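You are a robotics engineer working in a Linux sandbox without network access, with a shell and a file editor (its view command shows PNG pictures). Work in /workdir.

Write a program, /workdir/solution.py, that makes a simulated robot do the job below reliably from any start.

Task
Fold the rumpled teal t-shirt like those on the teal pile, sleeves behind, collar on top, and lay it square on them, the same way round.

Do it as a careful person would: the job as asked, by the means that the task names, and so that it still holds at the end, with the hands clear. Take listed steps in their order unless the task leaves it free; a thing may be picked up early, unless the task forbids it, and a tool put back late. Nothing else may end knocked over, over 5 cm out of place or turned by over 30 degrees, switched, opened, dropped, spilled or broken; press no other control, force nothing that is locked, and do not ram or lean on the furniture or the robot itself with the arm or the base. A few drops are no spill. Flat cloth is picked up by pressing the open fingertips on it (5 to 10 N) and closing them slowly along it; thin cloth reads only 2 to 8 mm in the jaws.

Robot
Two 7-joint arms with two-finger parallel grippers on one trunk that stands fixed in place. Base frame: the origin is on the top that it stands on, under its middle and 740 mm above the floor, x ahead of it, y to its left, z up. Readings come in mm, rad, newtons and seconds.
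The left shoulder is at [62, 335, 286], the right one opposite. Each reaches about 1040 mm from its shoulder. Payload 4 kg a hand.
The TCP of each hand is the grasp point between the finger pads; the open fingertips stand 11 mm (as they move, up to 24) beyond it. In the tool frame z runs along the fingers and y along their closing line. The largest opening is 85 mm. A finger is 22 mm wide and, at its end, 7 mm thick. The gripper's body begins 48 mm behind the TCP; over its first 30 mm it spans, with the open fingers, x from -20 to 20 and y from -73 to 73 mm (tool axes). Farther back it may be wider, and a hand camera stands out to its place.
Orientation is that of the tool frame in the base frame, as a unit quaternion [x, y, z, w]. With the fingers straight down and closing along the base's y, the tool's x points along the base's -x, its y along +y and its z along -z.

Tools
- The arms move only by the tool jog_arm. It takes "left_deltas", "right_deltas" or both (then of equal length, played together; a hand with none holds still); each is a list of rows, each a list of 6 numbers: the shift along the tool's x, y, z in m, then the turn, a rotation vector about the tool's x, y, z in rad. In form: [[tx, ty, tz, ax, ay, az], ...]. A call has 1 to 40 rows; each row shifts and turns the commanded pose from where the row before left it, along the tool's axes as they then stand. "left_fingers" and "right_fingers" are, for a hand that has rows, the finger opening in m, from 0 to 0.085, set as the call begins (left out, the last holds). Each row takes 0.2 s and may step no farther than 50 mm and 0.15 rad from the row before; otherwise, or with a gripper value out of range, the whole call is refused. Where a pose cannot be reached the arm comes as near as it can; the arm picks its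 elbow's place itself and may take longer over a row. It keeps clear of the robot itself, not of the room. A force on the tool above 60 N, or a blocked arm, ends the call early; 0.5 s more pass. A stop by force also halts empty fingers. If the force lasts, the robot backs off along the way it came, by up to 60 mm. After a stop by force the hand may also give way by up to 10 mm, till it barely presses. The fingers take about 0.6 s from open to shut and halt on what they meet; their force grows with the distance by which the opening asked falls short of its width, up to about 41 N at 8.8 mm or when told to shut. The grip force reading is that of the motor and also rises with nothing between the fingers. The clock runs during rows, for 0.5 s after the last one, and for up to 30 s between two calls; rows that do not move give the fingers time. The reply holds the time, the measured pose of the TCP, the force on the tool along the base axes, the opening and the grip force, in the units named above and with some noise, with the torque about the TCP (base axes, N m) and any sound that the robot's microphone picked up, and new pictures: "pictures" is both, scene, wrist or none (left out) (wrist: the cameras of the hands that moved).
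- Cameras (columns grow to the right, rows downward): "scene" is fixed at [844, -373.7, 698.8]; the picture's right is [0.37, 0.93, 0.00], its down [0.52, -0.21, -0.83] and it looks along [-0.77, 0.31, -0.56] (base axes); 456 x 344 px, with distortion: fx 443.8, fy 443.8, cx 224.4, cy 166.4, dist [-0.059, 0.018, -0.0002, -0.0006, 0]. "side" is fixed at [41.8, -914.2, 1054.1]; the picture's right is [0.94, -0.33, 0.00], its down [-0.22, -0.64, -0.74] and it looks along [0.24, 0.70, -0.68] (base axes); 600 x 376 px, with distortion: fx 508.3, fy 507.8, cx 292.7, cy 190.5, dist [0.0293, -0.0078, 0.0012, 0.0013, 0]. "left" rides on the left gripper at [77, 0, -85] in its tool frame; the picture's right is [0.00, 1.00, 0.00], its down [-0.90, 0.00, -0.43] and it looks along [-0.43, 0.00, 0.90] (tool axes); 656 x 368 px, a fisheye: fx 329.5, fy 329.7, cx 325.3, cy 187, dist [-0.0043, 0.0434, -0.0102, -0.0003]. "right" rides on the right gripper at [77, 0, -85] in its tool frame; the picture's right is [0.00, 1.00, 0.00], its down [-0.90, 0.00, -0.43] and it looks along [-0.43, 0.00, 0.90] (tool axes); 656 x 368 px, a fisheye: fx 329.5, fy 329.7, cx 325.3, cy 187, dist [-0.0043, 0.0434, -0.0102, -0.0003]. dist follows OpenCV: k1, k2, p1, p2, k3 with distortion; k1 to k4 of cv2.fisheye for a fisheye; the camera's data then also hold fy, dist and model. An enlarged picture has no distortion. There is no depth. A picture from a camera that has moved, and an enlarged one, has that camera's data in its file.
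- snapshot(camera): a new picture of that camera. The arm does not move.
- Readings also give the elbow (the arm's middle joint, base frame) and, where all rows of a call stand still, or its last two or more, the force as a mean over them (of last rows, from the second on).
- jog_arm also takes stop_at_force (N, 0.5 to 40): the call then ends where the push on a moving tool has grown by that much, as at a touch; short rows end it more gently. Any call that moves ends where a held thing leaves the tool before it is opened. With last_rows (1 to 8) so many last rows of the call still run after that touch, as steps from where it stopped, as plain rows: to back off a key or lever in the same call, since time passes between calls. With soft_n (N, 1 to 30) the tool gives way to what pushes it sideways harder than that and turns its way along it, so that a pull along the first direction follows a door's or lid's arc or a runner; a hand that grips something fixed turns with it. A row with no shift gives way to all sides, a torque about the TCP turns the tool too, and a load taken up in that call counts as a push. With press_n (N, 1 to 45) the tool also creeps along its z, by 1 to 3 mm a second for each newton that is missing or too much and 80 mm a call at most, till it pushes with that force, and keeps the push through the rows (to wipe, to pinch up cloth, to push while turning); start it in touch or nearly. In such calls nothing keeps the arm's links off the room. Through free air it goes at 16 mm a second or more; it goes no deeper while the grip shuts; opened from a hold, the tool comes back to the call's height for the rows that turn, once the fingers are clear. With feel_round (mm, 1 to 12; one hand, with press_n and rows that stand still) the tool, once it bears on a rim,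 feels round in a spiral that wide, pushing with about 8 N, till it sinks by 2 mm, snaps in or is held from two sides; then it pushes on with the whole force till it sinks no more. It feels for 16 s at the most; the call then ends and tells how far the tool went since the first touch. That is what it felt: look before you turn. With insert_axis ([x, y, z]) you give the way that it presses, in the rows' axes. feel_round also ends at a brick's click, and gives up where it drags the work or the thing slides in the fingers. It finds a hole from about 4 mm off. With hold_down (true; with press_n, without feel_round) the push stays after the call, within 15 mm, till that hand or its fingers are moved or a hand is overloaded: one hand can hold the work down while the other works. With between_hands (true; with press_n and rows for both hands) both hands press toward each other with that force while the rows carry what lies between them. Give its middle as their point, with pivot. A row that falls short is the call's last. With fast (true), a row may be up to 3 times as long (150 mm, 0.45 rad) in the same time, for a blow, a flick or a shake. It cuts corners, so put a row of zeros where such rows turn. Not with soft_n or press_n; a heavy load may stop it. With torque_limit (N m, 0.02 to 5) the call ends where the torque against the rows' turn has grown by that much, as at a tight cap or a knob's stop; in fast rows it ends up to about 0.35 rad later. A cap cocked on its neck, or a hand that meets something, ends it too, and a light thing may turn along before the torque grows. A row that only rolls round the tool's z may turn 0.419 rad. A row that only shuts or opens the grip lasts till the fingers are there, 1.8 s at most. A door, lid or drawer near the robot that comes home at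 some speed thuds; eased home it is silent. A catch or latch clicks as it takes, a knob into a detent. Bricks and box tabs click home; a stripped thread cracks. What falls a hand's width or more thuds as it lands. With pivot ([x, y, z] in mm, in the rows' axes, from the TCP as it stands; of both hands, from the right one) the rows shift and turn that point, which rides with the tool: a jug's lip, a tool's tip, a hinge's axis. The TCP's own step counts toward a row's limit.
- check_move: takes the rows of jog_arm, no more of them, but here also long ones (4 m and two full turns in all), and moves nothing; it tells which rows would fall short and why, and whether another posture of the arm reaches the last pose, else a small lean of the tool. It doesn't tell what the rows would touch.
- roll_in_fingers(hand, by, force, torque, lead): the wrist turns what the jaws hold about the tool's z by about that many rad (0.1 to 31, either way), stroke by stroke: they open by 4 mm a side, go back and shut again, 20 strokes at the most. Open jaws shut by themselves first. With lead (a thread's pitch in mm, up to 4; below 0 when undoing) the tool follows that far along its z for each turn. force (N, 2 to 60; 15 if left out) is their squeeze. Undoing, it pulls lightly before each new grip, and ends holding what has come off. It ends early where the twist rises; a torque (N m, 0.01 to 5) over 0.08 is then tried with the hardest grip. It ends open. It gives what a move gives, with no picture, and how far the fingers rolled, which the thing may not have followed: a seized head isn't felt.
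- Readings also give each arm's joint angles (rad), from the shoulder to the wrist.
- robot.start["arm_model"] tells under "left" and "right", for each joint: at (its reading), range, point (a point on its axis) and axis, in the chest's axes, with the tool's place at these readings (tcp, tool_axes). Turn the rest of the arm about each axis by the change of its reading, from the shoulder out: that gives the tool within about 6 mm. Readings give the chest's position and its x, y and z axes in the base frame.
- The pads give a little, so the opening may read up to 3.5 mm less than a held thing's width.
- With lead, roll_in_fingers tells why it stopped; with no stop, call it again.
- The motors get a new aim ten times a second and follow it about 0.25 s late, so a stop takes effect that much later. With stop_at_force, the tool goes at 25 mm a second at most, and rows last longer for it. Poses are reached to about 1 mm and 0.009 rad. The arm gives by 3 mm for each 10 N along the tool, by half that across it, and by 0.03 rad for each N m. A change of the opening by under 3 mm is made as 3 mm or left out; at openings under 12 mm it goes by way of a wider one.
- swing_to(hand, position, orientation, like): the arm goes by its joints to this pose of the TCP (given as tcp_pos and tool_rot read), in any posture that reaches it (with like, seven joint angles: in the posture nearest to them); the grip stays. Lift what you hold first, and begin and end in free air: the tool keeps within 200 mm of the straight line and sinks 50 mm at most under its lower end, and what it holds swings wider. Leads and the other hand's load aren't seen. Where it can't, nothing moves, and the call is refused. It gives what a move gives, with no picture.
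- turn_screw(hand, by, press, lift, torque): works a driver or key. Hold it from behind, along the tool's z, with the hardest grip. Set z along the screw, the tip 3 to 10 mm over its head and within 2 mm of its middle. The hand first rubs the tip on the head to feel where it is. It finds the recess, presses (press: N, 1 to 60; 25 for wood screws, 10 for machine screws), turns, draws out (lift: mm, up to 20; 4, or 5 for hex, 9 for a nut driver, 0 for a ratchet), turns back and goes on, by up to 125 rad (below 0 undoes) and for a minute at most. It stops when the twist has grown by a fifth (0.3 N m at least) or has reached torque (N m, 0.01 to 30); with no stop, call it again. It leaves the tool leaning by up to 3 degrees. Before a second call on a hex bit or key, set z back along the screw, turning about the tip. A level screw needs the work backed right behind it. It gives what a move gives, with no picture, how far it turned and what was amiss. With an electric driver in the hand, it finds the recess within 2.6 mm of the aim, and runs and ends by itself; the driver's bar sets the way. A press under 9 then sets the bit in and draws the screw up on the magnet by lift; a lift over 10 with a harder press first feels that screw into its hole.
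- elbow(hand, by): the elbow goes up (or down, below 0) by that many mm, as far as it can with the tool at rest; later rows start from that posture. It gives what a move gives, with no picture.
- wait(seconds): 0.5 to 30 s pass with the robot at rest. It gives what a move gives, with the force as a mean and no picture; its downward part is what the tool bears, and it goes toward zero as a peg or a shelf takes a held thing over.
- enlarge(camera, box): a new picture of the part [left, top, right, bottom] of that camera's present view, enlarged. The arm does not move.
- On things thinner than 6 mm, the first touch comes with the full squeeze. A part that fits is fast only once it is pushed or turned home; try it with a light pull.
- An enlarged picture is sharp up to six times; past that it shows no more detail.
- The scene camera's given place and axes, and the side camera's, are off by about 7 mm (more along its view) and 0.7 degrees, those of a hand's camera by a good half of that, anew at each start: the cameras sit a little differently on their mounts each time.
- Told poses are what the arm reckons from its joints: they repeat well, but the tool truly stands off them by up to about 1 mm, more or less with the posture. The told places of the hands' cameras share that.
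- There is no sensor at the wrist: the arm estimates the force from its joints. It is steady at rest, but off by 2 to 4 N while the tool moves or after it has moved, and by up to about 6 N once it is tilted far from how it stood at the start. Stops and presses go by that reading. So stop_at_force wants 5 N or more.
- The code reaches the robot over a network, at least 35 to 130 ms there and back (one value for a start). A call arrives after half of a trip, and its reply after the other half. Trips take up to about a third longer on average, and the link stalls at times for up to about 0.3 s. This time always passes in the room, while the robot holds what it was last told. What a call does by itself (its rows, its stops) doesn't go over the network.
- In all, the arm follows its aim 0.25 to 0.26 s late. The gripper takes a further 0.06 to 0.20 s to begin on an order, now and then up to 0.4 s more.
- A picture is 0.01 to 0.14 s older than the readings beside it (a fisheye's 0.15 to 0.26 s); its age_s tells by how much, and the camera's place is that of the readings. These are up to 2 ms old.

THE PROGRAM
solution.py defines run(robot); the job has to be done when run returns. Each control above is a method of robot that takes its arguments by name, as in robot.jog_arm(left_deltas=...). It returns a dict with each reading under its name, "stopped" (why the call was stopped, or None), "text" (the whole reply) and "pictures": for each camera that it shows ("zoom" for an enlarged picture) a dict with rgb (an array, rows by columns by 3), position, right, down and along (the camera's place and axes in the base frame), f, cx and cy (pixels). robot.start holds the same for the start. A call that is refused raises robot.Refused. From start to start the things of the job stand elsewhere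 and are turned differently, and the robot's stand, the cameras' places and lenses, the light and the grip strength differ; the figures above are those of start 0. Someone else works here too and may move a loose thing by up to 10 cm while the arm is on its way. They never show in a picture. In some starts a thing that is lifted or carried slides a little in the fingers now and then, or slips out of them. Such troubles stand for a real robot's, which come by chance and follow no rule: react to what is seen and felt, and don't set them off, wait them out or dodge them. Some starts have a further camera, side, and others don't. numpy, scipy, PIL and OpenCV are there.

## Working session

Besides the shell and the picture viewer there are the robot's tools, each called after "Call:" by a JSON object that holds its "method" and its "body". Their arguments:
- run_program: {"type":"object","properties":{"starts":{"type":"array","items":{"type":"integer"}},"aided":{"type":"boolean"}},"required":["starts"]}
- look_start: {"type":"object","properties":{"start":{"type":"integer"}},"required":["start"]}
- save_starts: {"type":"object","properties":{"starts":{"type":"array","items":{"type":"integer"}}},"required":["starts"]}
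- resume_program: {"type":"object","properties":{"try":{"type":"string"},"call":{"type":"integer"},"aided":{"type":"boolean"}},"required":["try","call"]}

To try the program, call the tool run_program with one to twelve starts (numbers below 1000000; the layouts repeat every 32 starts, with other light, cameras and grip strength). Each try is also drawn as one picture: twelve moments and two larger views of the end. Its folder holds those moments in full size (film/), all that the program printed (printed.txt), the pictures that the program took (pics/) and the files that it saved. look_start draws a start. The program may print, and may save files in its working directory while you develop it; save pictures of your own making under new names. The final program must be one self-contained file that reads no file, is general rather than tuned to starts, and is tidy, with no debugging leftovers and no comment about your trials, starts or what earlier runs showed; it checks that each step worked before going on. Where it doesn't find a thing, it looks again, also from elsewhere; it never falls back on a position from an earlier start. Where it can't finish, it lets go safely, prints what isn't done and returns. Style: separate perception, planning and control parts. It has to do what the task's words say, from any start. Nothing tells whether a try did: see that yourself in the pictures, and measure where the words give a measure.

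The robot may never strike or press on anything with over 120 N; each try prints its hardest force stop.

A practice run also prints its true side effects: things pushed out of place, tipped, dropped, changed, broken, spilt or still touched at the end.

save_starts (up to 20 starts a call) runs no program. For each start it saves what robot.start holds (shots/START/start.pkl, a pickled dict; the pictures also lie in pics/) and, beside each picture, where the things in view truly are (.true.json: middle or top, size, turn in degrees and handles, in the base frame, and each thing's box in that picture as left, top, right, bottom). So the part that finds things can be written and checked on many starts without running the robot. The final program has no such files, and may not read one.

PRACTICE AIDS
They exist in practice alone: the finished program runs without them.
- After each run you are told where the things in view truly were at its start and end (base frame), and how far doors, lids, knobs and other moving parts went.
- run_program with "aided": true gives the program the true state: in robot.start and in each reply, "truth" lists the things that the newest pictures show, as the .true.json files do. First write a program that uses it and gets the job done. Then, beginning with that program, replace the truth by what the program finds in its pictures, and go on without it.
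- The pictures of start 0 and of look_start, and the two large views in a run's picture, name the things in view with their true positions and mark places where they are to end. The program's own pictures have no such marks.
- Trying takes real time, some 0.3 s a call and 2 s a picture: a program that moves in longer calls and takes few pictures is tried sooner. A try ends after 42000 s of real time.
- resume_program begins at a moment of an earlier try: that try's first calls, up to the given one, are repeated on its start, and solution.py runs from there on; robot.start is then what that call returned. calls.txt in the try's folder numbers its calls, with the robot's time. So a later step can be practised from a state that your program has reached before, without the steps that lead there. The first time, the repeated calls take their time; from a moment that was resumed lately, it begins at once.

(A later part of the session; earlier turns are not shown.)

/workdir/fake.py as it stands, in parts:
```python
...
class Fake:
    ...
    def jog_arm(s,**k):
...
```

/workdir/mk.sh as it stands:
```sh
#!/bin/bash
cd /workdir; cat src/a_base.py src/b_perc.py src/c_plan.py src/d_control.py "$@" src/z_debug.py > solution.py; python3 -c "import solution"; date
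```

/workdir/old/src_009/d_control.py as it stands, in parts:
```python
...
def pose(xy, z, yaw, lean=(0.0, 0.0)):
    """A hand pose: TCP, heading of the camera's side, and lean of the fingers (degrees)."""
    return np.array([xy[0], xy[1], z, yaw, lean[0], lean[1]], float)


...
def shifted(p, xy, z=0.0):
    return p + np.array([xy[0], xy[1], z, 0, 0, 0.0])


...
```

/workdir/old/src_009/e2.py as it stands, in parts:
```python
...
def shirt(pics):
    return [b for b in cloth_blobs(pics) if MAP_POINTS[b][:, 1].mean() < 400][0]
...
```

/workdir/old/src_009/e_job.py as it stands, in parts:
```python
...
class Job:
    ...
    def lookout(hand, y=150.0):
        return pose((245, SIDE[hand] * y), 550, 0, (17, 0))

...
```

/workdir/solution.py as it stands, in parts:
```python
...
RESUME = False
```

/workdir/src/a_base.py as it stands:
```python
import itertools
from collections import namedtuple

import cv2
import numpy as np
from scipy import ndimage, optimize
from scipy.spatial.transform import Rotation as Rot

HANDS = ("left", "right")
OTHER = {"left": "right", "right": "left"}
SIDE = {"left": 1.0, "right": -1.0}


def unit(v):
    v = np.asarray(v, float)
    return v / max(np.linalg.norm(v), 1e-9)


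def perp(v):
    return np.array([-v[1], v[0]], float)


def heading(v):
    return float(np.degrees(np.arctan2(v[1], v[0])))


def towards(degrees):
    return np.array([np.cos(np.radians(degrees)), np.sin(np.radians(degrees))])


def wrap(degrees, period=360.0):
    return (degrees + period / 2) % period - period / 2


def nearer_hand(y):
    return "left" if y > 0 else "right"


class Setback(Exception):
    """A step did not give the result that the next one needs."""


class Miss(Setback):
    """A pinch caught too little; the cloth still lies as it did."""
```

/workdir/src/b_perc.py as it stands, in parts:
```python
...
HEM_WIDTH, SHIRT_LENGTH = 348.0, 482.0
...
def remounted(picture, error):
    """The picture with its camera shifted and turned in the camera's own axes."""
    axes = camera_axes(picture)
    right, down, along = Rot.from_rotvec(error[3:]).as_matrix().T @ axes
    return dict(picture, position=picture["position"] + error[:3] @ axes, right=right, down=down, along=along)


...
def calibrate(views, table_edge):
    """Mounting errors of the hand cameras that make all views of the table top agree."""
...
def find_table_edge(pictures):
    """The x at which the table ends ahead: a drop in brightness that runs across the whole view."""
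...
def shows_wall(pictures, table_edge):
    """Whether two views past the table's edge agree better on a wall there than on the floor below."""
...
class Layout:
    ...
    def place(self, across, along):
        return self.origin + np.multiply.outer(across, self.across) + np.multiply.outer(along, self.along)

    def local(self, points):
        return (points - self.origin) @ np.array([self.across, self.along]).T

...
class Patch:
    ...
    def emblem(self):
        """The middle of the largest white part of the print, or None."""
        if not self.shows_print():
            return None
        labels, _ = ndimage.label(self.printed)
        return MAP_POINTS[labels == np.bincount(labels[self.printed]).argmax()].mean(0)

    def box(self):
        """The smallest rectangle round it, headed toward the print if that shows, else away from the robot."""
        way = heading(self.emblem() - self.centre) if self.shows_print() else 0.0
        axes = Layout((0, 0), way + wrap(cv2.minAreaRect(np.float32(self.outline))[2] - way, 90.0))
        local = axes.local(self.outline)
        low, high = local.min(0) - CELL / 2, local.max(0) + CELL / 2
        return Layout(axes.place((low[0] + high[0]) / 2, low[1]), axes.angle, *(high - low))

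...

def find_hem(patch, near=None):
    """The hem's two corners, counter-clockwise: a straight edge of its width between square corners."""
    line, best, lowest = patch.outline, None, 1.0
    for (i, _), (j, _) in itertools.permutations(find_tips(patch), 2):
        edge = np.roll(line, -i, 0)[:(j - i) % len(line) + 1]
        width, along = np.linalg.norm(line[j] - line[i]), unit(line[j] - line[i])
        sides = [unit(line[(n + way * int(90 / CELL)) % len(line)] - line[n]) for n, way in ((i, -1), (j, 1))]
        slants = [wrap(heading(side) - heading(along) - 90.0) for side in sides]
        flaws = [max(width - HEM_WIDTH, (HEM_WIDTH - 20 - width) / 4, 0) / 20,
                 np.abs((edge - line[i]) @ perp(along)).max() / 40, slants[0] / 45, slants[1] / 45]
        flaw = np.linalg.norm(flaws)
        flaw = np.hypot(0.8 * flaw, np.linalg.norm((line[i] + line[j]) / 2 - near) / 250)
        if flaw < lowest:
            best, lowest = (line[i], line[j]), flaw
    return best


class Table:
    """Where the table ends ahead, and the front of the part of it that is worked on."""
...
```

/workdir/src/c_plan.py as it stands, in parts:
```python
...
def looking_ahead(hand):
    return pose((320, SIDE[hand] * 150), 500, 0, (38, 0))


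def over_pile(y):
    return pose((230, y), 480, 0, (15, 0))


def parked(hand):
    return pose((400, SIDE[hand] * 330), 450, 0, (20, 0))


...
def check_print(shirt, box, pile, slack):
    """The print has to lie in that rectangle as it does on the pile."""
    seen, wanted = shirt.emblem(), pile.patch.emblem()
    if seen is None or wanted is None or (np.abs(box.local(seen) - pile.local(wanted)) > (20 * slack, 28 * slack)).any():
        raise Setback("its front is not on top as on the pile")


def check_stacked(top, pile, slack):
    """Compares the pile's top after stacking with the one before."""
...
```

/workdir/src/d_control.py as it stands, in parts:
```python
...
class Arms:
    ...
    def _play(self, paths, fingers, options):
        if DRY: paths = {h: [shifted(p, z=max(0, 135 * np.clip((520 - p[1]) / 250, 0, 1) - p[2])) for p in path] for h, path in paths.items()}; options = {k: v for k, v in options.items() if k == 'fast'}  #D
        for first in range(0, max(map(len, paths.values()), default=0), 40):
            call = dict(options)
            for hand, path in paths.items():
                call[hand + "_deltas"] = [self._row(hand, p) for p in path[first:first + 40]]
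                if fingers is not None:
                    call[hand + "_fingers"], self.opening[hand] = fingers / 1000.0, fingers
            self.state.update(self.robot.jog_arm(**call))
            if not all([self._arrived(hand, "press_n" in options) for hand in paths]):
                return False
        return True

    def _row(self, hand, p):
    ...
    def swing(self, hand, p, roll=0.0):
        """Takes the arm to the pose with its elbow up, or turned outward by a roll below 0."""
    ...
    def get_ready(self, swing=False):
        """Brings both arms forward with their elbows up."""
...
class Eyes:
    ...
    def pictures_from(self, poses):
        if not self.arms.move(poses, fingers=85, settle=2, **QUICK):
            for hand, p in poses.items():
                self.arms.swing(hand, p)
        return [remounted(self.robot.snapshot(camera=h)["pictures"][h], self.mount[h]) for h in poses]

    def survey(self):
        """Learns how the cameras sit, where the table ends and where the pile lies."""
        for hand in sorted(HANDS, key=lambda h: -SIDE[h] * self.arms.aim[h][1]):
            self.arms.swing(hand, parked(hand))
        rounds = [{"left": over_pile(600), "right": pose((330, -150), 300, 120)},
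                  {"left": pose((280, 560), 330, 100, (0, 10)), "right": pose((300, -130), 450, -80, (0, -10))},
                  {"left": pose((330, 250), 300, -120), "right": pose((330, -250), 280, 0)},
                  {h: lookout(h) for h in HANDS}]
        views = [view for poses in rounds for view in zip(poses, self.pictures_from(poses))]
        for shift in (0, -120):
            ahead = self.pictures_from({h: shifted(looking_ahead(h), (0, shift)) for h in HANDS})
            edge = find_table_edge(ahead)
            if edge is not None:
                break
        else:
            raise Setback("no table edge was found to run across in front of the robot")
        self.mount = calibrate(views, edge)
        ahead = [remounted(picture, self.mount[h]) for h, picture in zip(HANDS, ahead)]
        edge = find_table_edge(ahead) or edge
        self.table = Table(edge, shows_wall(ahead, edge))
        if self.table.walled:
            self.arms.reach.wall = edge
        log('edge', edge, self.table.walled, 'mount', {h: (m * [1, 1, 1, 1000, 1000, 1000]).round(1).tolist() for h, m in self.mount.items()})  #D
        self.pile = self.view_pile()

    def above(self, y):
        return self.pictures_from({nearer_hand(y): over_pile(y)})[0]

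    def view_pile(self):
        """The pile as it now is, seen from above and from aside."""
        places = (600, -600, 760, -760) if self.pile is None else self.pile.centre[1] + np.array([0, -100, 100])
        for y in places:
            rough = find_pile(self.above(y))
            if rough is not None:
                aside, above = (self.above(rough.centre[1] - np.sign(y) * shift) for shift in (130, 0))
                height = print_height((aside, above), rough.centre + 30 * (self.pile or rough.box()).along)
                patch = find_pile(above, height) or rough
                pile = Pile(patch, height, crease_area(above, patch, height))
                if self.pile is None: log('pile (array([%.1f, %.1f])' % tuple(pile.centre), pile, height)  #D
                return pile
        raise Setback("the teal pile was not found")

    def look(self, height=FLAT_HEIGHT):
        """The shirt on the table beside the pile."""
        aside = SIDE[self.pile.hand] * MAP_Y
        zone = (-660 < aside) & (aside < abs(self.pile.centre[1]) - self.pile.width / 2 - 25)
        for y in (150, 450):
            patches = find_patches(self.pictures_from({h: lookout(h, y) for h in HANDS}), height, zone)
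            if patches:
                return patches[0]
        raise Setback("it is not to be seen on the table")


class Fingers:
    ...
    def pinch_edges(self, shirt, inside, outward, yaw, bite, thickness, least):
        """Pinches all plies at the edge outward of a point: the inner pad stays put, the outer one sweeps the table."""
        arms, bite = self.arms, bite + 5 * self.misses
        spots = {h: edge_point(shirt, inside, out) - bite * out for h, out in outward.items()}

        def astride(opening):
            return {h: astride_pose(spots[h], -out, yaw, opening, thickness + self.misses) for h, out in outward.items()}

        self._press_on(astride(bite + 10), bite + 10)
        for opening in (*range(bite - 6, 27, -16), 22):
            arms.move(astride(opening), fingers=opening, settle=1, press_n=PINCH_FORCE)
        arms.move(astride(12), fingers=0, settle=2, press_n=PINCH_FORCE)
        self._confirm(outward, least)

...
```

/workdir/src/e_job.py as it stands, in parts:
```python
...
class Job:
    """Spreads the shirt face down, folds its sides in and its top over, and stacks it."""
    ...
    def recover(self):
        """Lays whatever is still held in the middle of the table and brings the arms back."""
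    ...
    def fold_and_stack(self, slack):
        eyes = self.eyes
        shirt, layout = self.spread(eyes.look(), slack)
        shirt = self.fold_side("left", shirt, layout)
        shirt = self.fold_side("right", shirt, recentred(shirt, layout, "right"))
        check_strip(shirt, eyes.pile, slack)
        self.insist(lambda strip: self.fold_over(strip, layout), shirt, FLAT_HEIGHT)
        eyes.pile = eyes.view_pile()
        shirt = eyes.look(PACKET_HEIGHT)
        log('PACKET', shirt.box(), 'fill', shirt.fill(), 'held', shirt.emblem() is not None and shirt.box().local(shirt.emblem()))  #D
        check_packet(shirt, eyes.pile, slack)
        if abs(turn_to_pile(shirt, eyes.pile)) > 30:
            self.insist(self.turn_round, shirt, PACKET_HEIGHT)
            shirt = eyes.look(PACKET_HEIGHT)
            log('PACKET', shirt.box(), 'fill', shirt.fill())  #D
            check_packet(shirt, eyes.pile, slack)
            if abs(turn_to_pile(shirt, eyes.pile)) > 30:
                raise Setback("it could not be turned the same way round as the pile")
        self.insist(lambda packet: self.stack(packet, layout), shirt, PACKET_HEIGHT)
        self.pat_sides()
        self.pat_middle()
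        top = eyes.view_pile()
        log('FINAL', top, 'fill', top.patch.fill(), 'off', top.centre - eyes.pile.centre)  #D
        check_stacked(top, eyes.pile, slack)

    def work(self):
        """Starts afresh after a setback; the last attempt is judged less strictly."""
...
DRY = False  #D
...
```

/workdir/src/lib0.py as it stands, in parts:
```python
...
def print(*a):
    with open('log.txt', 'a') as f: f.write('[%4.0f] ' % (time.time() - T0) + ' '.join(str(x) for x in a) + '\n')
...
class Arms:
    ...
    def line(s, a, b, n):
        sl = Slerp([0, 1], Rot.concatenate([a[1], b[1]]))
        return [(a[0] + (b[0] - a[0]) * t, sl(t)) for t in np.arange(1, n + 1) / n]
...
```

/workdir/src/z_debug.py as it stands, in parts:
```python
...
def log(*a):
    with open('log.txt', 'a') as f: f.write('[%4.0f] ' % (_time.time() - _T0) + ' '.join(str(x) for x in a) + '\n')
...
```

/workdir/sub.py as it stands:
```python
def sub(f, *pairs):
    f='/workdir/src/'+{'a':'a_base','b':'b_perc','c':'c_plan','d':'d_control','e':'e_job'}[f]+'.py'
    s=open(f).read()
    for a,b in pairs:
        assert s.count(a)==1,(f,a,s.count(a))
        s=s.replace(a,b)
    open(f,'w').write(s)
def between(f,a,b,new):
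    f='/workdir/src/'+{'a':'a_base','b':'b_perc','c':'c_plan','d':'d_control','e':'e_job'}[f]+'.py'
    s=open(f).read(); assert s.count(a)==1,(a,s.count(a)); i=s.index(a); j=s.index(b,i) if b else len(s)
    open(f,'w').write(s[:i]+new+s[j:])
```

View /workdir/v/a.jpg

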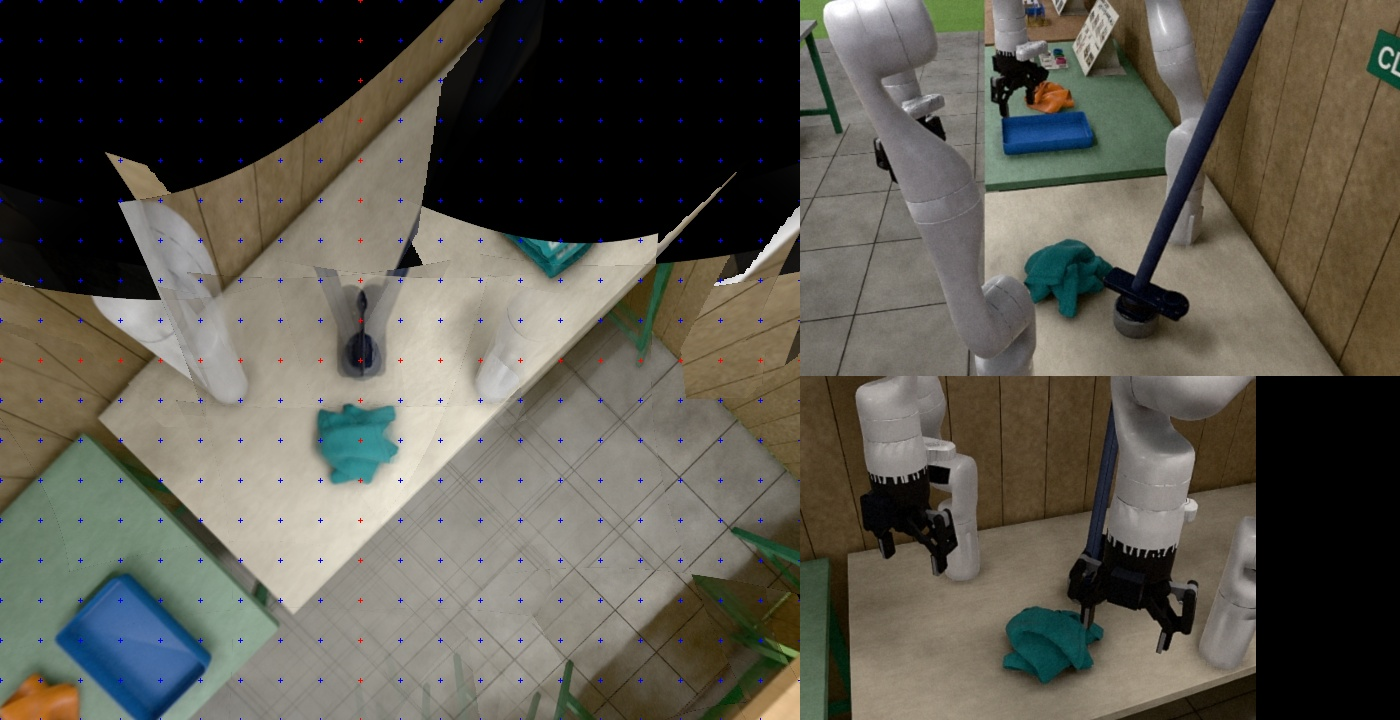

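```bash
cd /workdir && cat > elb.py <<'E'
import re,glob,sys
for d in sorted(glob.glob('runs/%s_*'%sys.argv[1])):
    out=[];tag='survey'
    for l in open(d+'/log.txt'):
        m=re.match(r'\[ *\d+\]\s+#(\d+) (\w+)',l)
        if not m:
            t=re.match(r'\[ *\d+\] ([A-Z]+ ?[a-z]*)',l)
            if t: tag=t.group(1)
            continue
        for h,p,e in re.findall(r'\| (\w) \[([^\]]*)\].*? e\[([^\]]*)\]',l):
            e=eval(e)
            if e[0]<float(sys.argv[2]): out.append(f'#{m.group(1)}{h}[{p}]e{e[:2]}'.replace(' ',''))
    print(d[-8:],*out[:9])
E
python3 elb.py 032 -85; python3 elb.py 031 -85 | head -4
```

```text
_start32 #12l[244,149,549]e(-109,241) #15l[320,150,499]e(-148,135) #24l[244,149,549]e(-107,190) #66l[243,150,546]e(-112,215) #66r[242,-151,547]e(-112,-211) #111l[230,490,478]e(-102,332) #115l[245,151,549]e(-93,300) #141l[229,489,481]e(-94,319)
_start33 #12l[244,150,549]e(-110,233) #15l[319,151,499]e(-146,126) #20l[229,390,479]e(-99,231) #24l[244,150,548]e(-106,180) #65l[244,150,545]e(-112,233) #65r[244,-150,547]e(-104,-171) #108l[230,518,480]e(-108,376) #110l[230,390,480]e(-138,354) #112l[230,520,480]e(-107,375)
_start35 #12l[245,150,551]e(-105,241) #15l[321,150,501]e(-146,136) #24l[245,150,551]e(-105,192) #66l[243,152,546]e(-113,224) #66r[243,-149,547]e(-111,-204) #111l[229,488,480]e(-107,338) #115l[243,149,549]e(-93,304) #141l[229,485,480]e(-97,318)
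_start36 #12l[244,150,550]e(-107,240) #15l[320,150,500]e(-148,135) #24l[244,149,550]e(-106,190) #79l[244,150,547]e(-110,210) #79r[245,-150,548]e(-110,-215) #124l[231,490,481]e(-101,333) #128l[245,150,550]e(-89,298) #154l[230,488,480]e(-94,317)
_start38 #12l[245,151,550]e(-109,242) #15l[320,150,501]e(-147,135) #24l[244,150,550]e(-106,192) #65l[246,150,548]e(-107,221) #65r[244,-150,547]e(-110,-195) #111l[228,488,479]e(-107,337) #115l[245,149,550]e(-90,305) #141l[230,486,481]e(-96,318)
_start41 #12l[244,151,550]e(-107,241) #15l[319,151,501]e(-147,137) #24l[244,151,550]e(-107,193) #79l[244,151,547]e(-109,193) #79r[244,-151,548]e(-112,-216) #128l[244,150,550]e(-104,265)
_start42 #12l[245,150,550]e(-108,229) #15l[320,151,501]e(-141,122) #20l[229,391,480]e(-94,229) #24l[245,150,550]e(-102,175) #65l[244,149,546]e(-110,221) #65r[247,-148,548]e(-105,-187) #108l[229,519,479]e(-108,376) #110l[229,389,479]e(-137,354) #112l[229,519,479]e(-107,375)
_start43 #12l[244,150,550]e(-108,241) #15l[320,150,500]e(-148,134) #24l[245,150,550]e(-107,190) #65l[247,150,548]e(-107,210) #65r[246,-150,548]e(-104,-177) #110l[229,490,479]e(-104,333) #114l[244,150,550]e(-93,299) #140l[230,486,480]e(-96,317)
_start44 #12l[244,149,550]e(-109,239) #15l[319,150,500]e(-148,133) #24l[244,150,548]e(-107,188) #65l[243,149,547]e(-111,219) #65r[243,-148,547]e(-109,-188) #110l[230,488,480]e(-103,333) #114l[246,149,550]e(-91,298) #140l[230,486,480]e(-96,318)
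_start45 #12l[245,150,551]e(-107,241) #15l[320,149,501]e(-147,135) #24l[245,149,550]e(-106,191) #65l[246,150,547]e(-108,220) #65r[242,-148,546]e(-109,-173) #114l[245,150,551]e(-101,266)
_start46 #12l[245,150,551]e(-106,243) #15l[320,151,501]e(-147,138) #18l[320,102,501]e(-142,119)
_start47 #12l[244,150,552]e(-105,245) #15l[320,150,502]e(-146,138) #24l[244,150,551]e(-105,195) #65l[244,150,547]e(-111,201) #65r[244,-149,548]e(-101,-158) #115l[243,151,549]e(-108,260)
start123 #12l[244,150,549]e(-109,232) #15l[320,149,499]e(-145,125) #22r[230,-583,480]e(-91,-592) #26l[245,149,549]e(-105,177) #67l[242,148,547]e(-111,233) #67r[243,-150,546]e(-111,-212) #116r[244,-150,550]e(-106,-251) #119l[245,560,550]e(-87,527) #120l[245,560,550]e(-88,526)
start155 #12l[246,149,549]e(-106,242) #15l[321,150,499]e(-148,134) #22r[230,-585,482]e(-91,-591) #26l[245,149,548]e(-107,188) #66l[244,150,547]e(-110,222) #66r[243,-148,546]e(-107,-170) #115r[245,-150,550]e(-107,-251) #118l[240,559,548]e(-90,532) #119l[240,559,548]e(-92,531)
_start18 #12l[245,149,550]e(-106,240) #15l[320,150,500]e(-147,136) #24l[245,149,549]e(-105,189) #66l[242,149,546]e(-104,280) #66r[243,-148,547]e(-107,-264) #111l[229,438,480]e(-127,341) #115l[244,150,550]e(-86,313) #132l[160,653,143]e(-113,662) #133l[160,652,202]e(-107,643)
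start187 #12l[244,149,549]e(-109,239) #15l[320,150,500]e(-149,135) #22r[230,-584,480]e(-91,-593) #26l[244,149,549]e(-106,184) #66l[246,150,548]e(-108,243) #66r[245,-147,548]e(-105,-190) #116r[243,-150,549]e(-109,-249) #119l[242,561,549]e(-90,530) #120l[243,559,550]e(-90,527)
```

```bash
cd /workdir && python3 - <<'E'
from sub import *
sub('c', ("return pose((320, SIDE[hand] * 150), 500, 0, (38, 0))", "return pose((360, SIDE[hand] * 170), 500, 0, (34, 0))"))
between('d', '    def survey(self):', '    def above(self, y):', '''    def survey(self):
        """Learns where the table ends, how the cameras sit and where the pile lies."""
        edge = self.sight_edge()
        ahead = self.pictures_from({h: looking_ahead(h) for h in HANDS})
        rounds = [{"left": over_pile(600), "right": pose((330, -150), 300, 120)},
                  {"left": pose((280, 560), 330, 100, (0, 10)), "right": pose((300, -130), 450, -80, (0, -10))},
                  {"left": pose((330, 250), 300, -120), "right": pose((330, -250), 280, 0)},
                  {h: lookout(h) for h in HANDS}]
        self.mount = calibrate([view for poses in rounds for view in zip(poses, self.pictures_from(poses))], edge)
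        ahead = [remounted(picture, self.mount[h]) for h, picture in zip(HANDS, ahead)]
        edge = find_table_edge(ahead) or edge
        self.table = Table(edge, shows_wall(ahead, edge))
        if self.table.walled:
            self.arms.reach.wall = edge
        log('edge', edge, self.table.walled, 'mount', {h: (m * [1, 1, 1, 1000, 1000, 1000]).round(1).tolist() for h, m in self.mount.items()})  #D
        self.pile = self.view_pile()

    def sight_edge(self):
        """Finds the table's edge with the arms straight ahead, so that the elbows need no room behind."""
        for hand in sorted(HANDS, key=lambda h: -SIDE[h] * self.arms.aim[h][1]):
            self.arms.swing(hand, parked(hand))
        for shift in (0, 60):
            edge = find_table_edge(self.pictures_from({h: shifted(parked(h), (shift, 0), shift) for h in HANDS}))
            log('sight', edge)  #D
            if edge is not None:
                return edge
        raise Setback("no table edge was found to run across in front of the robot")

''')
sub('d', ("""                aside, above = (self.above(rough.centre[1] - np.sign(y) * shift) for shift in (130, 0))
""", """                step = np.sign(y) * (130 if abs(rough.centre[1]) < 570 else -130)
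                aside, above = self.above(rough.centre[1] + step), self.above(rough.centre[1])
"""))
E
sed -n '/def survey/,/def look/p' src/d_control.py | tail -32
cp src/e_job.py /tmp/e.py; cat >> /tmp/e.py <<'E'

def run(robot):
    job = Job(robot)
    try:
        job.eyes.survey(); job.eyes.look(); job.arms.get_ready()
    except Setback as s:
        job.recover(); log('SETBACK', s)
E
./mk.sh /tmp/e.py
```

```text
        self.pile = self.view_pile()

    def sight_edge(self):
        """Finds the table's edge with the arms straight ahead, so that the elbows need no room behind."""
        for hand in sorted(HANDS, key=lambda h: -SIDE[h] * self.arms.aim[h][1]):
            self.arms.swing(hand, parked(hand))
        for shift in (0, 60):
            edge = find_table_edge(self.pictures_from({h: shifted(parked(h), (shift, 0), shift) for h in HANDS}))
            log('sight', edge)  #D
            if edge is not None:
                return edge
        raise Setback("no table edge was found to run across in front of the robot")

    def above(self, y):
        return self.pictures_from({nearer_hand(y): over_pile(y)})[0]

    def view_pile(self):
        """The pile as it now is, seen from above and from aside."""
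        places = (600, -600, 760, -760) if self.pile is None else self.pile.centre[1] + np.array([0, -100, 100])
        for y in places:
            rough = find_pile(self.above(y))
            if rough is not None:
                step = np.sign(y) * (130 if abs(rough.centre[1]) < 570 else -130)
                aside, above = self.above(rough.centre[1] + step), self.above(rough.centre[1])
                height = print_height((aside, above), rough.centre + 30 * (self.pile or rough.box()).along)
                patch = find_pile(above, height) or rough
                pile = Pile(patch, height, crease_area(above, patch, height))
                if self.pile is None: log('pile (array([%.1f, %.1f])' % tuple(pile.centre), pile, height)  #D
                return pile
        raise Setback("the teal pile was not found")

    def look(self, height=FLAT_HEIGHT):
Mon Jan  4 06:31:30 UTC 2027
```

Call:
{"method": "run_program", "body": {"starts": [14,78,110,27,59,91,123,18,20,33,41,34], "aided": true}}

```text
start 14: the program ran to its end; ended at 31 s after 13 calls; force stops 0; side effects: none; picture: runs/034_start14/film.png
truly, at the start (base frame, mm): teal t-shirt middle [208.0, -13.0, 33.0], its own corners (two of the hem, then the upper outer ends) [[214.0, 38.0, 35.0], [232.0, 21.0, 1.0], [217.0, -52.0, 1.0], [139.0, 86.0, 11.0]], the middle of its top edge [147.0, -32.0, 2.0], 18% lying open
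truly, at the end (base frame, mm): teal t-shirt middle [208.0, -13.0, 33.0], its own corners (two of the hem, then the upper outer ends) [[214.0, 38.0, 35.0], [232.0, 21.0, 1.0], [217.0, -52.0, 1.0], [139.0, 86.0, 11.0]], the middle of its top edge [147.0, -32.0, 2.0], 18% lying open

start 78: the program ran to its end; ended at 32 s after 13 calls; force stops 0; side effects: none; picture: runs/034_start78/film.png
truly, at the start (base frame, mm): teal t-shirt middle [207.0, -13.0, 33.0], its own corners (two of the hem, then the upper outer ends) [[214.0, 38.0, 35.0], [232.0, 20.0, 1.0], [217.0, -53.0, 1.0], [139.0, 85.0, 11.0]], the middle of its top edge [147.0, -32.0, 2.0], 18% lying open
truly, at the end (base frame, mm): teal t-shirt middle [207.0, -13.0, 33.0], its own corners (two of the hem, then the upper outer ends) [[214.0, 38.0, 35.0], [232.0, 20.0, 1.0], [217.0, -53.0, 1.0], [139.0, 85.0, 11.0]], the middle of its top edge [147.0, -32.0, 2.0], 18% lying open

start 110: the program ran to its end; ended at 31 s after 13 calls; force stops 0; side effects: none; picture: runs/034_start110/film.png
truly, at the start (base frame, mm): teal t-shirt middle [208.0, -13.0, 33.0], its own corners (two of the hem, then the upper outer ends) [[214.0, 38.0, 35.0], [232.0, 21.0, 1.0], [217.0, -52.0, 1.0], [139.0, 86.0, 11.0]], the middle of its top edge [147.0, -32.0, 2.0], 18% lying open
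truly, at the end (base frame, mm): teal t-shirt middle [208.0, -13.0, 33.0], its own corners (two of the hem, then the upper outer ends) [[214.0, 38.0, 35.0], [232.0, 21.0, 1.0], [217.0, -52.0, 1.0], [139.0, 86.0, 11.0]], the middle of its top edge [147.0, -32.0, 2.0], 18% lying open

start 27: the program ran to its end; ended at 53 s after 33 calls; force stops 0; side effects: none; picture: runs/034_start27/film.png
truly, at the start (base frame, mm): teal t-shirt middle [139.0, -77.0, 33.0], its own corners (two of the hem, then the upper outer ends) [[119.0, -124.0, 35.0], [107.0, -102.0, 1.0], [141.0, -36.0, 1.0], [178.0, -190.0, 11.0]], the middle of its top edge [202.0, -75.0, 2.0], 18% lying open
truly, at the end (base frame, mm): teal t-shirt middle [139.0, -77.0, 33.0], its own corners (two of the hem, then the upper outer ends) [[119.0, -124.0, 35.0], [107.0, -102.0, 1.0], [141.0, -36.0, 1.0], [178.0, -190.0, 11.0]], the middle of its top edge [202.0, -75.0, 2.0], 18% lying open

start 59: the program ran to its end; ended at 54 s after 33 calls; force stops 0; side effects: none; picture: runs/034_start59/film.png
truly, at the start (base frame, mm): teal t-shirt middle [139.0, -77.0, 33.0], its own corners (two of the hem, then the upper outer ends) [[119.0, -124.0, 35.0], [107.0, -102.0, 1.0], [141.0, -36.0, 1.0], [178.0, -190.0, 11.0]], the middle of its top edge [202.0, -75.0, 2.0], 18% lying open
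truly, at the end (base frame, mm): teal t-shirt middle [139.0, -77.0, 33.0], its own corners (two of the hem, then the upper outer ends) [[119.0, -124.0, 35.0], [107.0, -102.0, 1.0], [141.0, -36.0, 1.0], [178.0, -190.0, 11.0]], the middle of its top edge [202.0, -75.0, 2.0], 18% lying open

start 91: the program ran to its end; ended at 53 s after 33 calls; force stops 0; side effects: none; picture: runs/034_start91/film.png
truly, at the start (base frame, mm): teal t-shirt middle [139.0, -77.0, 33.0], its own corners (two of the hem, then the upper outer ends) [[119.0, -124.0, 35.0], [107.0, -102.0, 1.0], [141.0, -36.0, 1.0], [178.0, -190.0, 11.0]], the middle of its top edge [202.0, -75.0, 2.0], 18% lying open
truly, at the end (base frame, mm): teal t-shirt middle [139.0, -77.0, 33.0], its own corners (two of the hem, then the upper outer ends) [[119.0, -124.0, 35.0], [107.0, -102.0, 1.0], [141.0, -36.0, 1.0], [178.0, -190.0, 11.0]], the middle of its top edge [202.0, -75.0, 2.0], 18% lying open

start 123: the program ran to its end; ended at 55 s after 33 calls; force stops 0; side effects: none; picture: runs/034_start123/film.png
truly, at the start (base frame, mm): teal t-shirt middle [139.0, -77.0, 33.0], its own corners (two of the hem, then the upper outer ends) [[119.0, -124.0, 35.0], [107.0, -102.0, 1.0], [141.0, -36.0, 1.0], [178.0, -190.0, 11.0]], the middle of its top edge [202.0, -75.0, 2.0], 18% lying open
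truly, at the end (base frame, mm): teal t-shirt middle [139.0, -77.0, 33.0], its own corners (two of the hem, then the upper outer ends) [[119.0, -124.0, 35.0], [107.0, -102.0, 1.0], [141.0, -36.0, 1.0], [178.0, -190.0, 11.0]], the middle of its top edge [202.0, -75.0, 2.0], 18% lying open

start 18: the program ran to its end; ended at 56 s after 32 calls; force stops 0; side effects: none; picture: runs/034_start18/film.png
truly, at the start (base frame, mm): teal t-shirt middle [257.0, -147.0, 33.0], its own corners (two of the hem, then the upper outer ends) [[265.0, -96.0, 35.0], [282.0, -114.0, 1.0], [265.0, -186.0, 1.0], [191.0, -46.0, 11.0]], the middle of its top edge [196.0, -164.0, 2.0], 18% lying open
truly, at the end (base frame, mm): teal t-shirt middle [257.0, -147.0, 33.0], its own corners (two of the hem, then the upper outer ends) [[265.0, -96.0, 35.0], [282.0, -114.0, 1.0], [265.0, -186.0, 1.0], [191.0, -46.0, 11.0]], the middle of its top edge [196.0, -164.0, 2.0], 18% lying open

start 20: the program ran to its end; ended at 58 s after 32 calls; force stops 0; side effects: none; picture: runs/034_start20/film.png
truly, at the start (base frame, mm): teal t-shirt middle [236.0, 18.0, 33.0], its own corners (two of the hem, then the upper outer ends) [[268.0, 59.0, 35.0], [274.0, 35.0, 1.0], [223.0, -20.0, 1.0], [228.0, 138.0, 11.0]], the middle of its top edge [174.0, 34.0, 2.0], 18% lying open
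truly, at the end (base frame, mm): teal t-shirt middle [236.0, 18.0, 33.0], its own corners (two of the hem, then the upper outer ends) [[268.0, 59.0, 35.0], [274.0, 35.0, 1.0], [223.0, -20.0, 1.0], [228.0, 138.0, 11.0]], the middle of its top edge [174.0, 34.0, 2.0], 18% lying open

start 33: the program ran to its end; ended at 53 s after 32 calls; force stops 0; side effects: none; picture: runs/034_start33/film.png
truly, at the start (base frame, mm): teal t-shirt middle [268.0, -201.0, 33.0], its own corners (two of the hem, then the upper outer ends) [[305.0, -166.0, 35.0], [308.0, -191.0, 1.0], [250.0, -237.0, 1.0], [278.0, -81.0, 11.0]], the middle of its top edge [209.0, -177.0, 2.0], 17% lying open
truly, at the end (base frame, mm): teal t-shirt middle [268.0, -201.0, 33.0], its own corners (two of the hem, then the upper outer ends) [[305.0, -166.0, 35.0], [308.0, -191.0, 1.0], [250.0, -237.0, 1.0], [278.0, -81.0, 11.0]], the middle of its top edge [209.0, -177.0, 2.0], 17% lying open

start 41: the program ran to its end; ended at 55 s after 32 calls; force stops 0; side effects: none; picture: runs/034_start41/film.png
truly, at the start (base frame, mm): teal t-shirt middle [219.0, 62.0, 33.0], its own corners (two of the hem, then the upper outer ends) [[250.0, 104.0, 35.0], [257.0, 80.0, 1.0], [208.0, 23.0, 1.0], [207.0, 182.0, 11.0]], the middle of its top edge [157.0, 75.0, 2.0], 18% lying open
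truly, at the end (base frame, mm): teal t-shirt middle [219.0, 62.0, 33.0], its own corners (two of the hem, then the upper outer ends) [[250.0, 104.0, 35.0], [257.0, 80.0, 1.0], [208.0, 23.0, 1.0], [207.0, 182.0, 11.0]], the middle of its top edge [157.0, 75.0, 2.0], 18% lying open

start 34: the program ran to its end; ended at 54 s after 32 calls; force stops 0; side effects: none; picture: runs/034_start34/film.png
truly, at the start (base frame, mm): teal t-shirt middle [246.0, -10.0, 33.0], its own corners (two of the hem, then the upper outer ends) [[266.0, 37.0, 35.0], [279.0, 16.0, 1.0], [245.0, -51.0, 1.0], [206.0, 103.0, 11.0]], the middle of its top edge [183.0, -13.0, 2.0], 17% lying open
truly, at the end (base frame, mm): teal t-shirt middle [246.0, -10.0, 33.0], its own corners (two of the hem, then the upper outer ends) [[266.0, 37.0, 35.0], [279.0, 16.0, 1.0], [245.0, -51.0, 1.0], [206.0, 103.0, 11.0]], the middle of its top edge [183.0, -13.0, 2.0], 17% lying open
```

```bash
cd /workdir && ls runs | grep -E '^033' | head -3; for d in runs/034_*; do echo $d $(grep -E 'sight|NOTE|SETB' $d/log.txt | cut -c8-80) $(grep -E '\] edge' $d/log.txt | cut -c8-26) $(grep -E '\] wall' $d/log.txt | sed 's/np.float64//g' | python3 -c "
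import sys,re
for l in sys.stdin:
    a,b=l[7:].split('floor'); f=lambda s:max(map(float,re.findall(r'-?\d\.\d+',s))); print('wall',f(a),'floor',f(b))") $(grep -E '\] pile' $d/log.txt | cut -c36-); done; python3 elb.py 034 -100
```

```text
runs/034_start110 sight None sight None SETBACK no table edge was found to run across in front of the robot
runs/034_start123 sight 615.0 edge 616.0 True mou wall 0.81 floor 0.51 <o [ 274. -719.] c [ 158. -717.] ang 178.9 w 211 len 232> 55.0
runs/034_start14 sight None sight None SETBACK no table edge was found to run across in front of the robot
runs/034_start18 sight 431.0 edge 430.0 False mo wall 0.32 floor 0.91 <o [ 81. 567.] c [195. 567.] ang 0.0 w 208 len 228> 54.0
runs/034_start20 sight 432.0 edge 432.0 False mo wall 0.07 floor 0.94 <o [ 81. 669.] c [194. 669.] ang -0.0 w 208 len 226> 56.0
runs/034_start27 sight 619.0 edge 617.0 True mou wall 0.75 floor 0.54 <o [ 274. -721.] c [ 159. -717.] ang 178.2 w 213 len 231> 54.0
runs/034_start33 sight 482.0 edge 480.0 False mo wall 0.67 floor 0.91 <o [129. 518.] c [244. 518.] ang -0.0 w 210 len 229> 54.0
runs/034_start34 sight 482.0 edge 480.0 False mo wall 0.68 floor 0.94 <o [129. 718.] c [244. 718.] ang -0.2 w 210 len 229> 53.0
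runs/034_start41 sight 477.0 edge 480.0 False mo wall 0.68 floor 0.93 <o [130. 717.] c [245. 719.] ang 1.0 w 209 len 230> 55.0
runs/034_start59 sight 621.0 edge 618.0 True mou wall 0.74 floor 0.53 <o [ 276. -721.] c [ 160. -718.] ang 178.3 w 214 len 233> 51.0
runs/034_start78 sight None sight None SETBACK no table edge was found to run across in front of the robot
runs/034_start91 sight 617.0 edge 616.0 True mou wall 0.73 floor 0.54 <o [ 276. -722.] c [ 161. -717.] ang 177.7 w 213 len 230> 54.0
start110
start123
_start14
_start18
_start20
_start27
_start33 #25l[228,519,480]e(-103,361)
_start34
_start41
_start59
_start78
_start91
```

```bash
cd /workdir && python3 - <<'E'
from sub import *
sub('d', ("""            self.state.update(self.robot.jog_arm(**call))
""", """            try:
                self.state.update(self.robot.jog_arm(**call))
            except self.robot.Refused:
                self.state["stopped"] = "refused"
"""),
("""            if patches:
                return patches[0]
""", """            if patches and patches[0].points[:, 0].min() < self.table.edge - 40:
                return patches[0]
"""))
E
cat > build.py <<'E'
import re,ast,sys
parts=[open('src/'+f).read() for f in ('a_base.py','b_perc.py','c_plan.py','d_control.py','e_job.py')]
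t='\n\n\n'.join(p.strip('\n') for p in parts)+'\n'
t=''.join(l for l in t.splitlines(True) if not l.rstrip().endswith('#D'))
t=t.replace('DRY or ','')
t=re.sub(r'\n{4,}','\n\n\n',t)
t=re.sub(r'\n{3,}(?= )','\n\n',t)
open('solution.py','w').write(t)
for i,l in enumerate(t.splitlines(),1):
    if len(l)>120 or re.search(r'\b(DRY|RESUME|peek|random|truth)\b|(?<![.\w])log\(',l): print(i,len(l),l)
tree=ast.parse(t)
names=[n.name for n in ast.walk(tree) if isinstance(n,(ast.FunctionDef,ast.ClassDef))]+re.findall(r'\b[A-Z][A-Z_]{2,}\b',t)
print('once:',sorted({n for n in names if len(re.findall(r'\b'+n+r'\b',t))<2}), len(t.splitlines()),'lines')
E
python3 build.py; python3 -m pyflakes solution.py; python3 -m pycodestyle --max-line-length=120 solution.py | head
```

```text
328 124         spots = shape.place(marks[:, 0] * shape.width / HEM_WIDTH, np.maximum(marks[:, 1] + shape.length - SHIRT_LENGTH, 0))
679 121     if seen is None or wanted is None or (np.abs(box.local(seen) - pile.local(wanted)) > (20 * slack, 28 * slack)).any():
894 121             return {h: astride_pose(spots[h], -out, yaw, opening, thickness + self.misses) for h, out in outward.items()}
once: ['CHAIN_APPROX_NONE', 'INTER_LINEAR', 'INTER_NEAREST', 'RETR_EXTERNAL', 'TM_CCOEFF_NORMED'] 1265 lines
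python3.13: No module named pyflakes
python3.13: No module named pycodestyle
```

```bash
cd /workdir && python3 - <<'E'
from sub import *
sub('b', ("""        spots = shape.place(marks[:, 0] * shape.width / HEM_WIDTH, np.maximum(marks[:, 1] + shape.length - SHIRT_LENGTH, 0))
""", """        turned_up = SHIRT_LENGTH - shape.length
        spots = shape.place(marks[:, 0] * shape.width / HEM_WIDTH, np.maximum(marks[:, 1] - turned_up, 0))
"""), ("def find_hem(patch, near=None):", "def find_hem(patch, near):"),
("""        flaw = np.linalg.norm(flaws)
        flaw = np.hypot(0.8 * flaw, np.linalg.norm((line[i] + line[j]) / 2 - near) / 250)
""", """        flaw = np.hypot(0.8 * np.linalg.norm(flaws), np.linalg.norm((line[i] + line[j]) / 2 - near) / 250)
"""))
sub('c', ("""    seen, wanted = shirt.emblem(), pile.patch.emblem()
    if seen is None or wanted is None or (np.abs(box.local(seen) - pile.local(wanted)) > (20 * slack, 28 * slack)).any():
""", """    seen, wanted, leeway = shirt.emblem(), pile.patch.emblem(), slack * np.array([20, 28])
    if seen is None or wanted is None or (np.abs(box.local(seen) - pile.local(wanted)) > leeway).any():
"""))
sub('d', ("""        arms, bite = self.arms, bite + 5 * self.misses
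""", """        arms, bite, thickness = self.arms, bite + 5 * self.misses, thickness + self.misses
"""), ("yaw, opening, thickness + self.misses) for h", "yaw, opening, thickness) for h"))
E
python3 build.py
python3 - <<'E'
t=open('/workdir/src/e_job.py').read()
t=t.replace("        check_stacked(top, eyes.pile, slack)\n","        check_stacked(top, eyes.pile, slack)\n        if not eyes.table.walled and not hasattr(self, 'once'): self.once = 1; raise Setback('forced')\n")
open('/tmp/e.py','w').write(t)
E
./mk.sh /tmp/e.py
```

```text
once: ['CHAIN_APPROX_NONE', 'INTER_LINEAR', 'INTER_NEAREST', 'RETR_EXTERNAL', 'TM_CCOEFF_NORMED'] 1265 lines
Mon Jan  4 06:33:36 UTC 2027
```

Call:
{"method": "run_program", "body": {"starts": [27,59,91,123,155,219,48,49,51,52,53,54], "aided": true}}

```text
start 27: the program ran to its end; ended at 794 s after 404 calls; force stops 0; side effects: none; picture: runs/035_start27/film.png
truly, at the start (base frame, mm): teal t-shirt middle [139.0, -77.0, 33.0], its own corners (two of the hem, then the upper outer ends) [[119.0, -124.0, 35.0], [107.0, -102.0, 1.0], [141.0, -36.0, 1.0], [178.0, -190.0, 11.0]], the middle of its top edge [202.0, -75.0, 2.0], 18% lying open
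truly, at the end (base frame, mm): teal t-shirt middle [148.0, -723.0, 74.0], its own corners (two of the hem, then the upper outer ends) [[276.0, -719.0, 64.0], [258.0, -730.0, 76.0], [118.0, -732.0, 76.0], [113.0, -658.0, 71.0]], the middle of its top edge [270.0, -738.0, 79.0], 27% lying open; folded teal t-shirt middle [157.0, -717.0, 52.0], turned -90.0 degrees

start 59: the program ran to its end; ended at 1102 s after 558 calls; force stops 0; side effects: none; picture: runs/035_start59/film.png
truly, at the start (base frame, mm): teal t-shirt middle [139.0, -77.0, 33.0], its own corners (two of the hem, then the upper outer ends) [[119.0, -124.0, 35.0], [107.0, -102.0, 1.0], [141.0, -36.0, 1.0], [178.0, -190.0, 11.0]], the middle of its top edge [202.0, -75.0, 2.0], 18% lying open
truly, at the end (base frame, mm): teal t-shirt middle [283.0, -49.0, 10.0], its own corners (two of the hem, then the upper outer ends) [[416.0, 164.0, 4.0], [79.0, 151.0, 6.0], [157.0, -99.0, 1.0], [482.0, -163.0, 19.0]], the middle of its top edge [344.0, -119.0, 10.0], 64% lying open
Not done: the teal t-shirt does not lie neatly folded on its pile (the shirt could not be spread).

start 91: the program ran to its end; ended at 1215 s after 604 calls; force stops 0; side effects: none; picture: runs/035_start91/film.png
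truly, at the start (base frame, mm): teal t-shirt middle [139.0, -77.0, 33.0], its own corners (two of the hem, then the upper outer ends) [[119.0, -124.0, 35.0], [107.0, -102.0, 1.0], [141.0, -36.0, 1.0], [178.0, -190.0, 11.0]], the middle of its top edge [202.0, -75.0, 2.0], 18% lying open
truly, at the end (base frame, mm): teal t-shirt middle [223.0, -7.0, 10.0], its own corners (two of the hem, then the upper outer ends) [[411.0, 162.0, 11.0], [412.0, -171.0, 3.0], [177.0, -266.0, 10.0], [210.0, 245.0, 4.0]], the middle of its top edge [213.0, -5.0, 6.0], 59% lying open
Not done: the teal t-shirt does not lie neatly folded on its pile (the shirt could not be spread).

start 123: the program ran to its end; ended at 1145 s after 568 calls; force stops 0; side effects: none; picture: runs/035_start123/film.png
truly, at the start (base frame, mm): teal t-shirt middle [139.0, -77.0, 33.0], its own corners (two of the hem, then the upper outer ends) [[119.0, -124.0, 35.0], [107.0, -102.0, 1.0], [141.0, -36.0, 1.0], [178.0, -190.0, 11.0]], the middle of its top edge [202.0, -75.0, 2.0], 18% lying open
truly, at the end (base frame, mm): teal t-shirt middle [236.0, 7.0, 14.0], its own corners (two of the hem, then the upper outer ends) [[339.0, 28.0, 15.0], [336.0, 16.0, 21.0], [252.0, -39.0, 12.0], [182.0, 41.0, 15.0]], the middle of its top edge [362.0, 34.0, 2.0], 25% lying open
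Not done: the teal t-shirt does not lie neatly folded on its pile (the cloth could not be pinched).

start 155: the program ran to its end; ended at 833 s after 401 calls; force stops 0; side effects: none; picture: runs/035_start155/film.png
truly, at the start (base frame, mm): teal t-shirt middle [139.0, -77.0, 33.0], its own corners (two of the hem, then the upper outer ends) [[119.0, -124.0, 35.0], [107.0, -102.0, 1.0], [141.0, -36.0, 1.0], [178.0, -190.0, 11.0]], the middle of its top edge [202.0, -75.0, 2.0], 18% lying open
truly, at the end (base frame, mm): teal t-shirt middle [150.0, -713.0, 75.0], its own corners (two of the hem, then the upper outer ends) [[275.0, -701.0, 73.0], [268.0, -741.0, 69.0], [159.0, -637.0, 79.0], [113.0, -720.0, 67.0]], the middle of its top edge [266.0, -722.0, 77.0], 25% lying open; folded teal t-shirt middle [156.0, -717.0, 52.0], turned -90.0 degrees

start 219: the program ran to its end; ended at 1365 s after 673 calls; force stops 0; side effects: none; picture: runs/035_start219/film.png
truly, at the start (base frame, mm): teal t-shirt middle [139.0, -77.0, 33.0], its own corners (two of the hem, then the upper outer ends) [[119.0, -124.0, 35.0], [107.0, -102.0, 1.0], [141.0, -36.0, 1.0], [178.0, -190.0, 11.0]], the middle of its top edge [202.0, -75.0, 2.0], 18% lying open
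truly, at the end (base frame, mm): teal t-shirt middle [272.0, -39.0, 10.0], its own corners (two of the hem, then the upper outer ends) [[408.0, 154.0, 16.0], [73.0, 165.0, 11.0], [136.0, -90.0, 1.0], [491.0, -130.0, 20.0]], the middle of its top edge [314.0, -134.0, 10.0], 66% lying open
Not done: the teal t-shirt does not lie neatly folded on its pile (the shirt could not be spread).

start 48: the program ran to its end; ended at 957 s after 487 calls; force stops 0; side effects: none; picture: runs/035_start48/film.png
truly, at the start (base frame, mm): teal t-shirt middle [312.0, -197.0, 33.0], its own corners (two of the hem, then the upper outer ends) [[332.0, -150.0, 35.0], [344.0, -171.0, 1.0], [311.0, -238.0, 1.0], [272.0, -84.0, 11.0]], the middle of its top edge [249.0, -200.0, 2.0], 18% lying open
truly, at the end (base frame, mm): teal t-shirt middle [255.0, 517.0, 75.0], its own corners (two of the hem, then the upper outer ends) [[138.0, 506.0, 68.0], [144.0, 535.0, 73.0], [285.0, 601.0, 71.0], [305.0, 490.0, 72.0]], the middle of its top edge [134.0, 520.0, 73.0], 25% lying open; folded teal t-shirt middle [243.0, 517.0, 52.0], turned 90.0 degrees; folded teal t-shirt middle [239.0, 523.0, 31.0], turned 91.0 degrees

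start 49: the program ran to its end; ended at 914 s after 456 calls; force stops 0; side effects: none; picture: runs/035_start49/film.png
truly, at the start (base frame, mm): teal t-shirt middle [233.0, -34.0, 33.0], its own corners (two of the hem, then the upper outer ends) [[270.0, 3.0, 35.0], [273.0, -22.0, 1.0], [216.0, -71.0, 1.0], [239.0, 86.0, 11.0]], the middle of its top edge [174.0, -12.0, 2.0], 17% lying open
truly, at the end (base frame, mm): teal t-shirt middle [252.0, 613.0, 75.0], its own corners (two of the hem, then the upper outer ends) [[128.0, 586.0, 66.0], [139.0, 620.0, 73.0], [293.0, 626.0, 74.0], [274.0, 605.0, 67.0]], the middle of its top edge [142.0, 616.0, 74.0], 25% lying open; folded teal t-shirt middle [240.0, 616.0, 52.0], turned 90.0 degrees; folded teal t-shirt middle [237.0, 622.0, 31.0], turned 91.0 degrees

start 51: the program ran to its end; ended at 1047 s after 515 calls; force stops 0; side effects: none; picture: runs/035_start51/film.png
truly, at the start (base frame, mm): teal t-shirt middle [259.0, -57.0, 33.0], its own corners (two of the hem, then the upper outer ends) [[280.0, -10.0, 35.0], [292.0, -32.0, 1.0], [256.0, -97.0, 1.0], [223.0, 58.0, 11.0]], the middle of its top edge [195.0, -56.0, 2.0], 18% lying open
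truly, at the end (base frame, mm): teal t-shirt middle [247.0, 616.0, 75.0], its own corners (two of the hem, then the upper outer ends) [[128.0, 591.0, 69.0], [136.0, 636.0, 72.0], [230.0, 696.0, 76.0], [294.0, 593.0, 72.0]], the middle of its top edge [134.0, 610.0, 73.0], 26% lying open; folded teal t-shirt middle [244.0, 616.0, 52.0], turned 91.0 degrees; folded teal t-shirt middle [239.0, 622.0, 31.0], turned 92.0 degrees

start 52: the program ran to its end; ended at 1383 s after 690 calls; force stops 0; side effects: none; picture: runs/035_start52/film.png
truly, at the start (base frame, mm): teal t-shirt middle [236.0, 18.0, 33.0], its own corners (two of the hem, then the upper outer ends) [[268.0, 59.0, 35.0], [274.0, 35.0, 1.0], [223.0, -20.0, 1.0], [228.0, 138.0, 11.0]], the middle of its top edge [174.0, 34.0, 2.0], 18% lying open
truly, at the end (base frame, mm): teal t-shirt middle [202.0, 635.0, 76.0], its own corners (two of the hem, then the upper outer ends) [[153.0, 628.0, 75.0], [146.0, 629.0, 80.0], [204.0, 701.0, 72.0], [242.0, 619.0, 70.0]], the middle of its top edge [88.0, 618.0, 64.0], 26% lying open; folded teal t-shirt middle [194.0, 632.0, 52.0], turned 103.0 degrees; folded teal t-shirt middle [188.0, 632.0, 31.0], turned 104.0 degrees

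start 53: the program ran to its end; ended at 713 s after 334 calls; force stops 0; side effects: none; picture: runs/035_start53/film.png
truly, at the start (base frame, mm): teal t-shirt middle [221.0, -27.0, 33.0], its own corners (two of the hem, then the upper outer ends) [[241.0, 20.0, 35.0], [254.0, -2.0, 1.0], [219.0, -68.0, 1.0], [182.0, 86.0, 11.0]], the middle of its top edge [158.0, -29.0, 2.0], 17% lying open
truly, at the end (base frame, mm): teal t-shirt middle [252.0, 718.0, 75.0], its own corners (two of the hem, then the upper outer ends) [[147.0, 700.0, 66.0], [149.0, 746.0, 72.0], [267.0, 793.0, 76.0], [268.0, 678.0, 75.0]], the middle of its top edge [132.0, 730.0, 64.0], 28% lying open; folded teal t-shirt middle [245.0, 718.0, 52.0], turned 90.0 degrees; folded teal t-shirt middle [240.0, 723.0, 31.0], turned 91.0 degrees

start 54: the program ran to its end; ended at 1173 s after 571 calls; force stops 0; side effects: none; picture: runs/035_start54/film.png
truly, at the start (base frame, mm): teal t-shirt middle [243.0, -205.0, 33.0], its own corners (two of the hem, then the upper outer ends) [[249.0, -154.0, 35.0], [267.0, -171.0, 1.0], [252.0, -245.0, 1.0], [173.0, -107.0, 11.0]], the middle of its top edge [183.0, -225.0, 2.0], 17% lying open
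truly, at the end (base frame, mm): teal t-shirt middle [361.0, 6.0, 22.0], its own corners (two of the hem, then the upper outer ends) [[332.0, 5.0, 8.0], [286.0, 13.0, 2.0], [473.0, 12.0, 46.0], [260.0, 52.0, 1.0]], the middle of its top edge [292.0, 36.0, 50.0], 25% lying open
Not done: the teal t-shirt does not lie neatly folded on its pile (it is not folded to the size of those on the pile).
```

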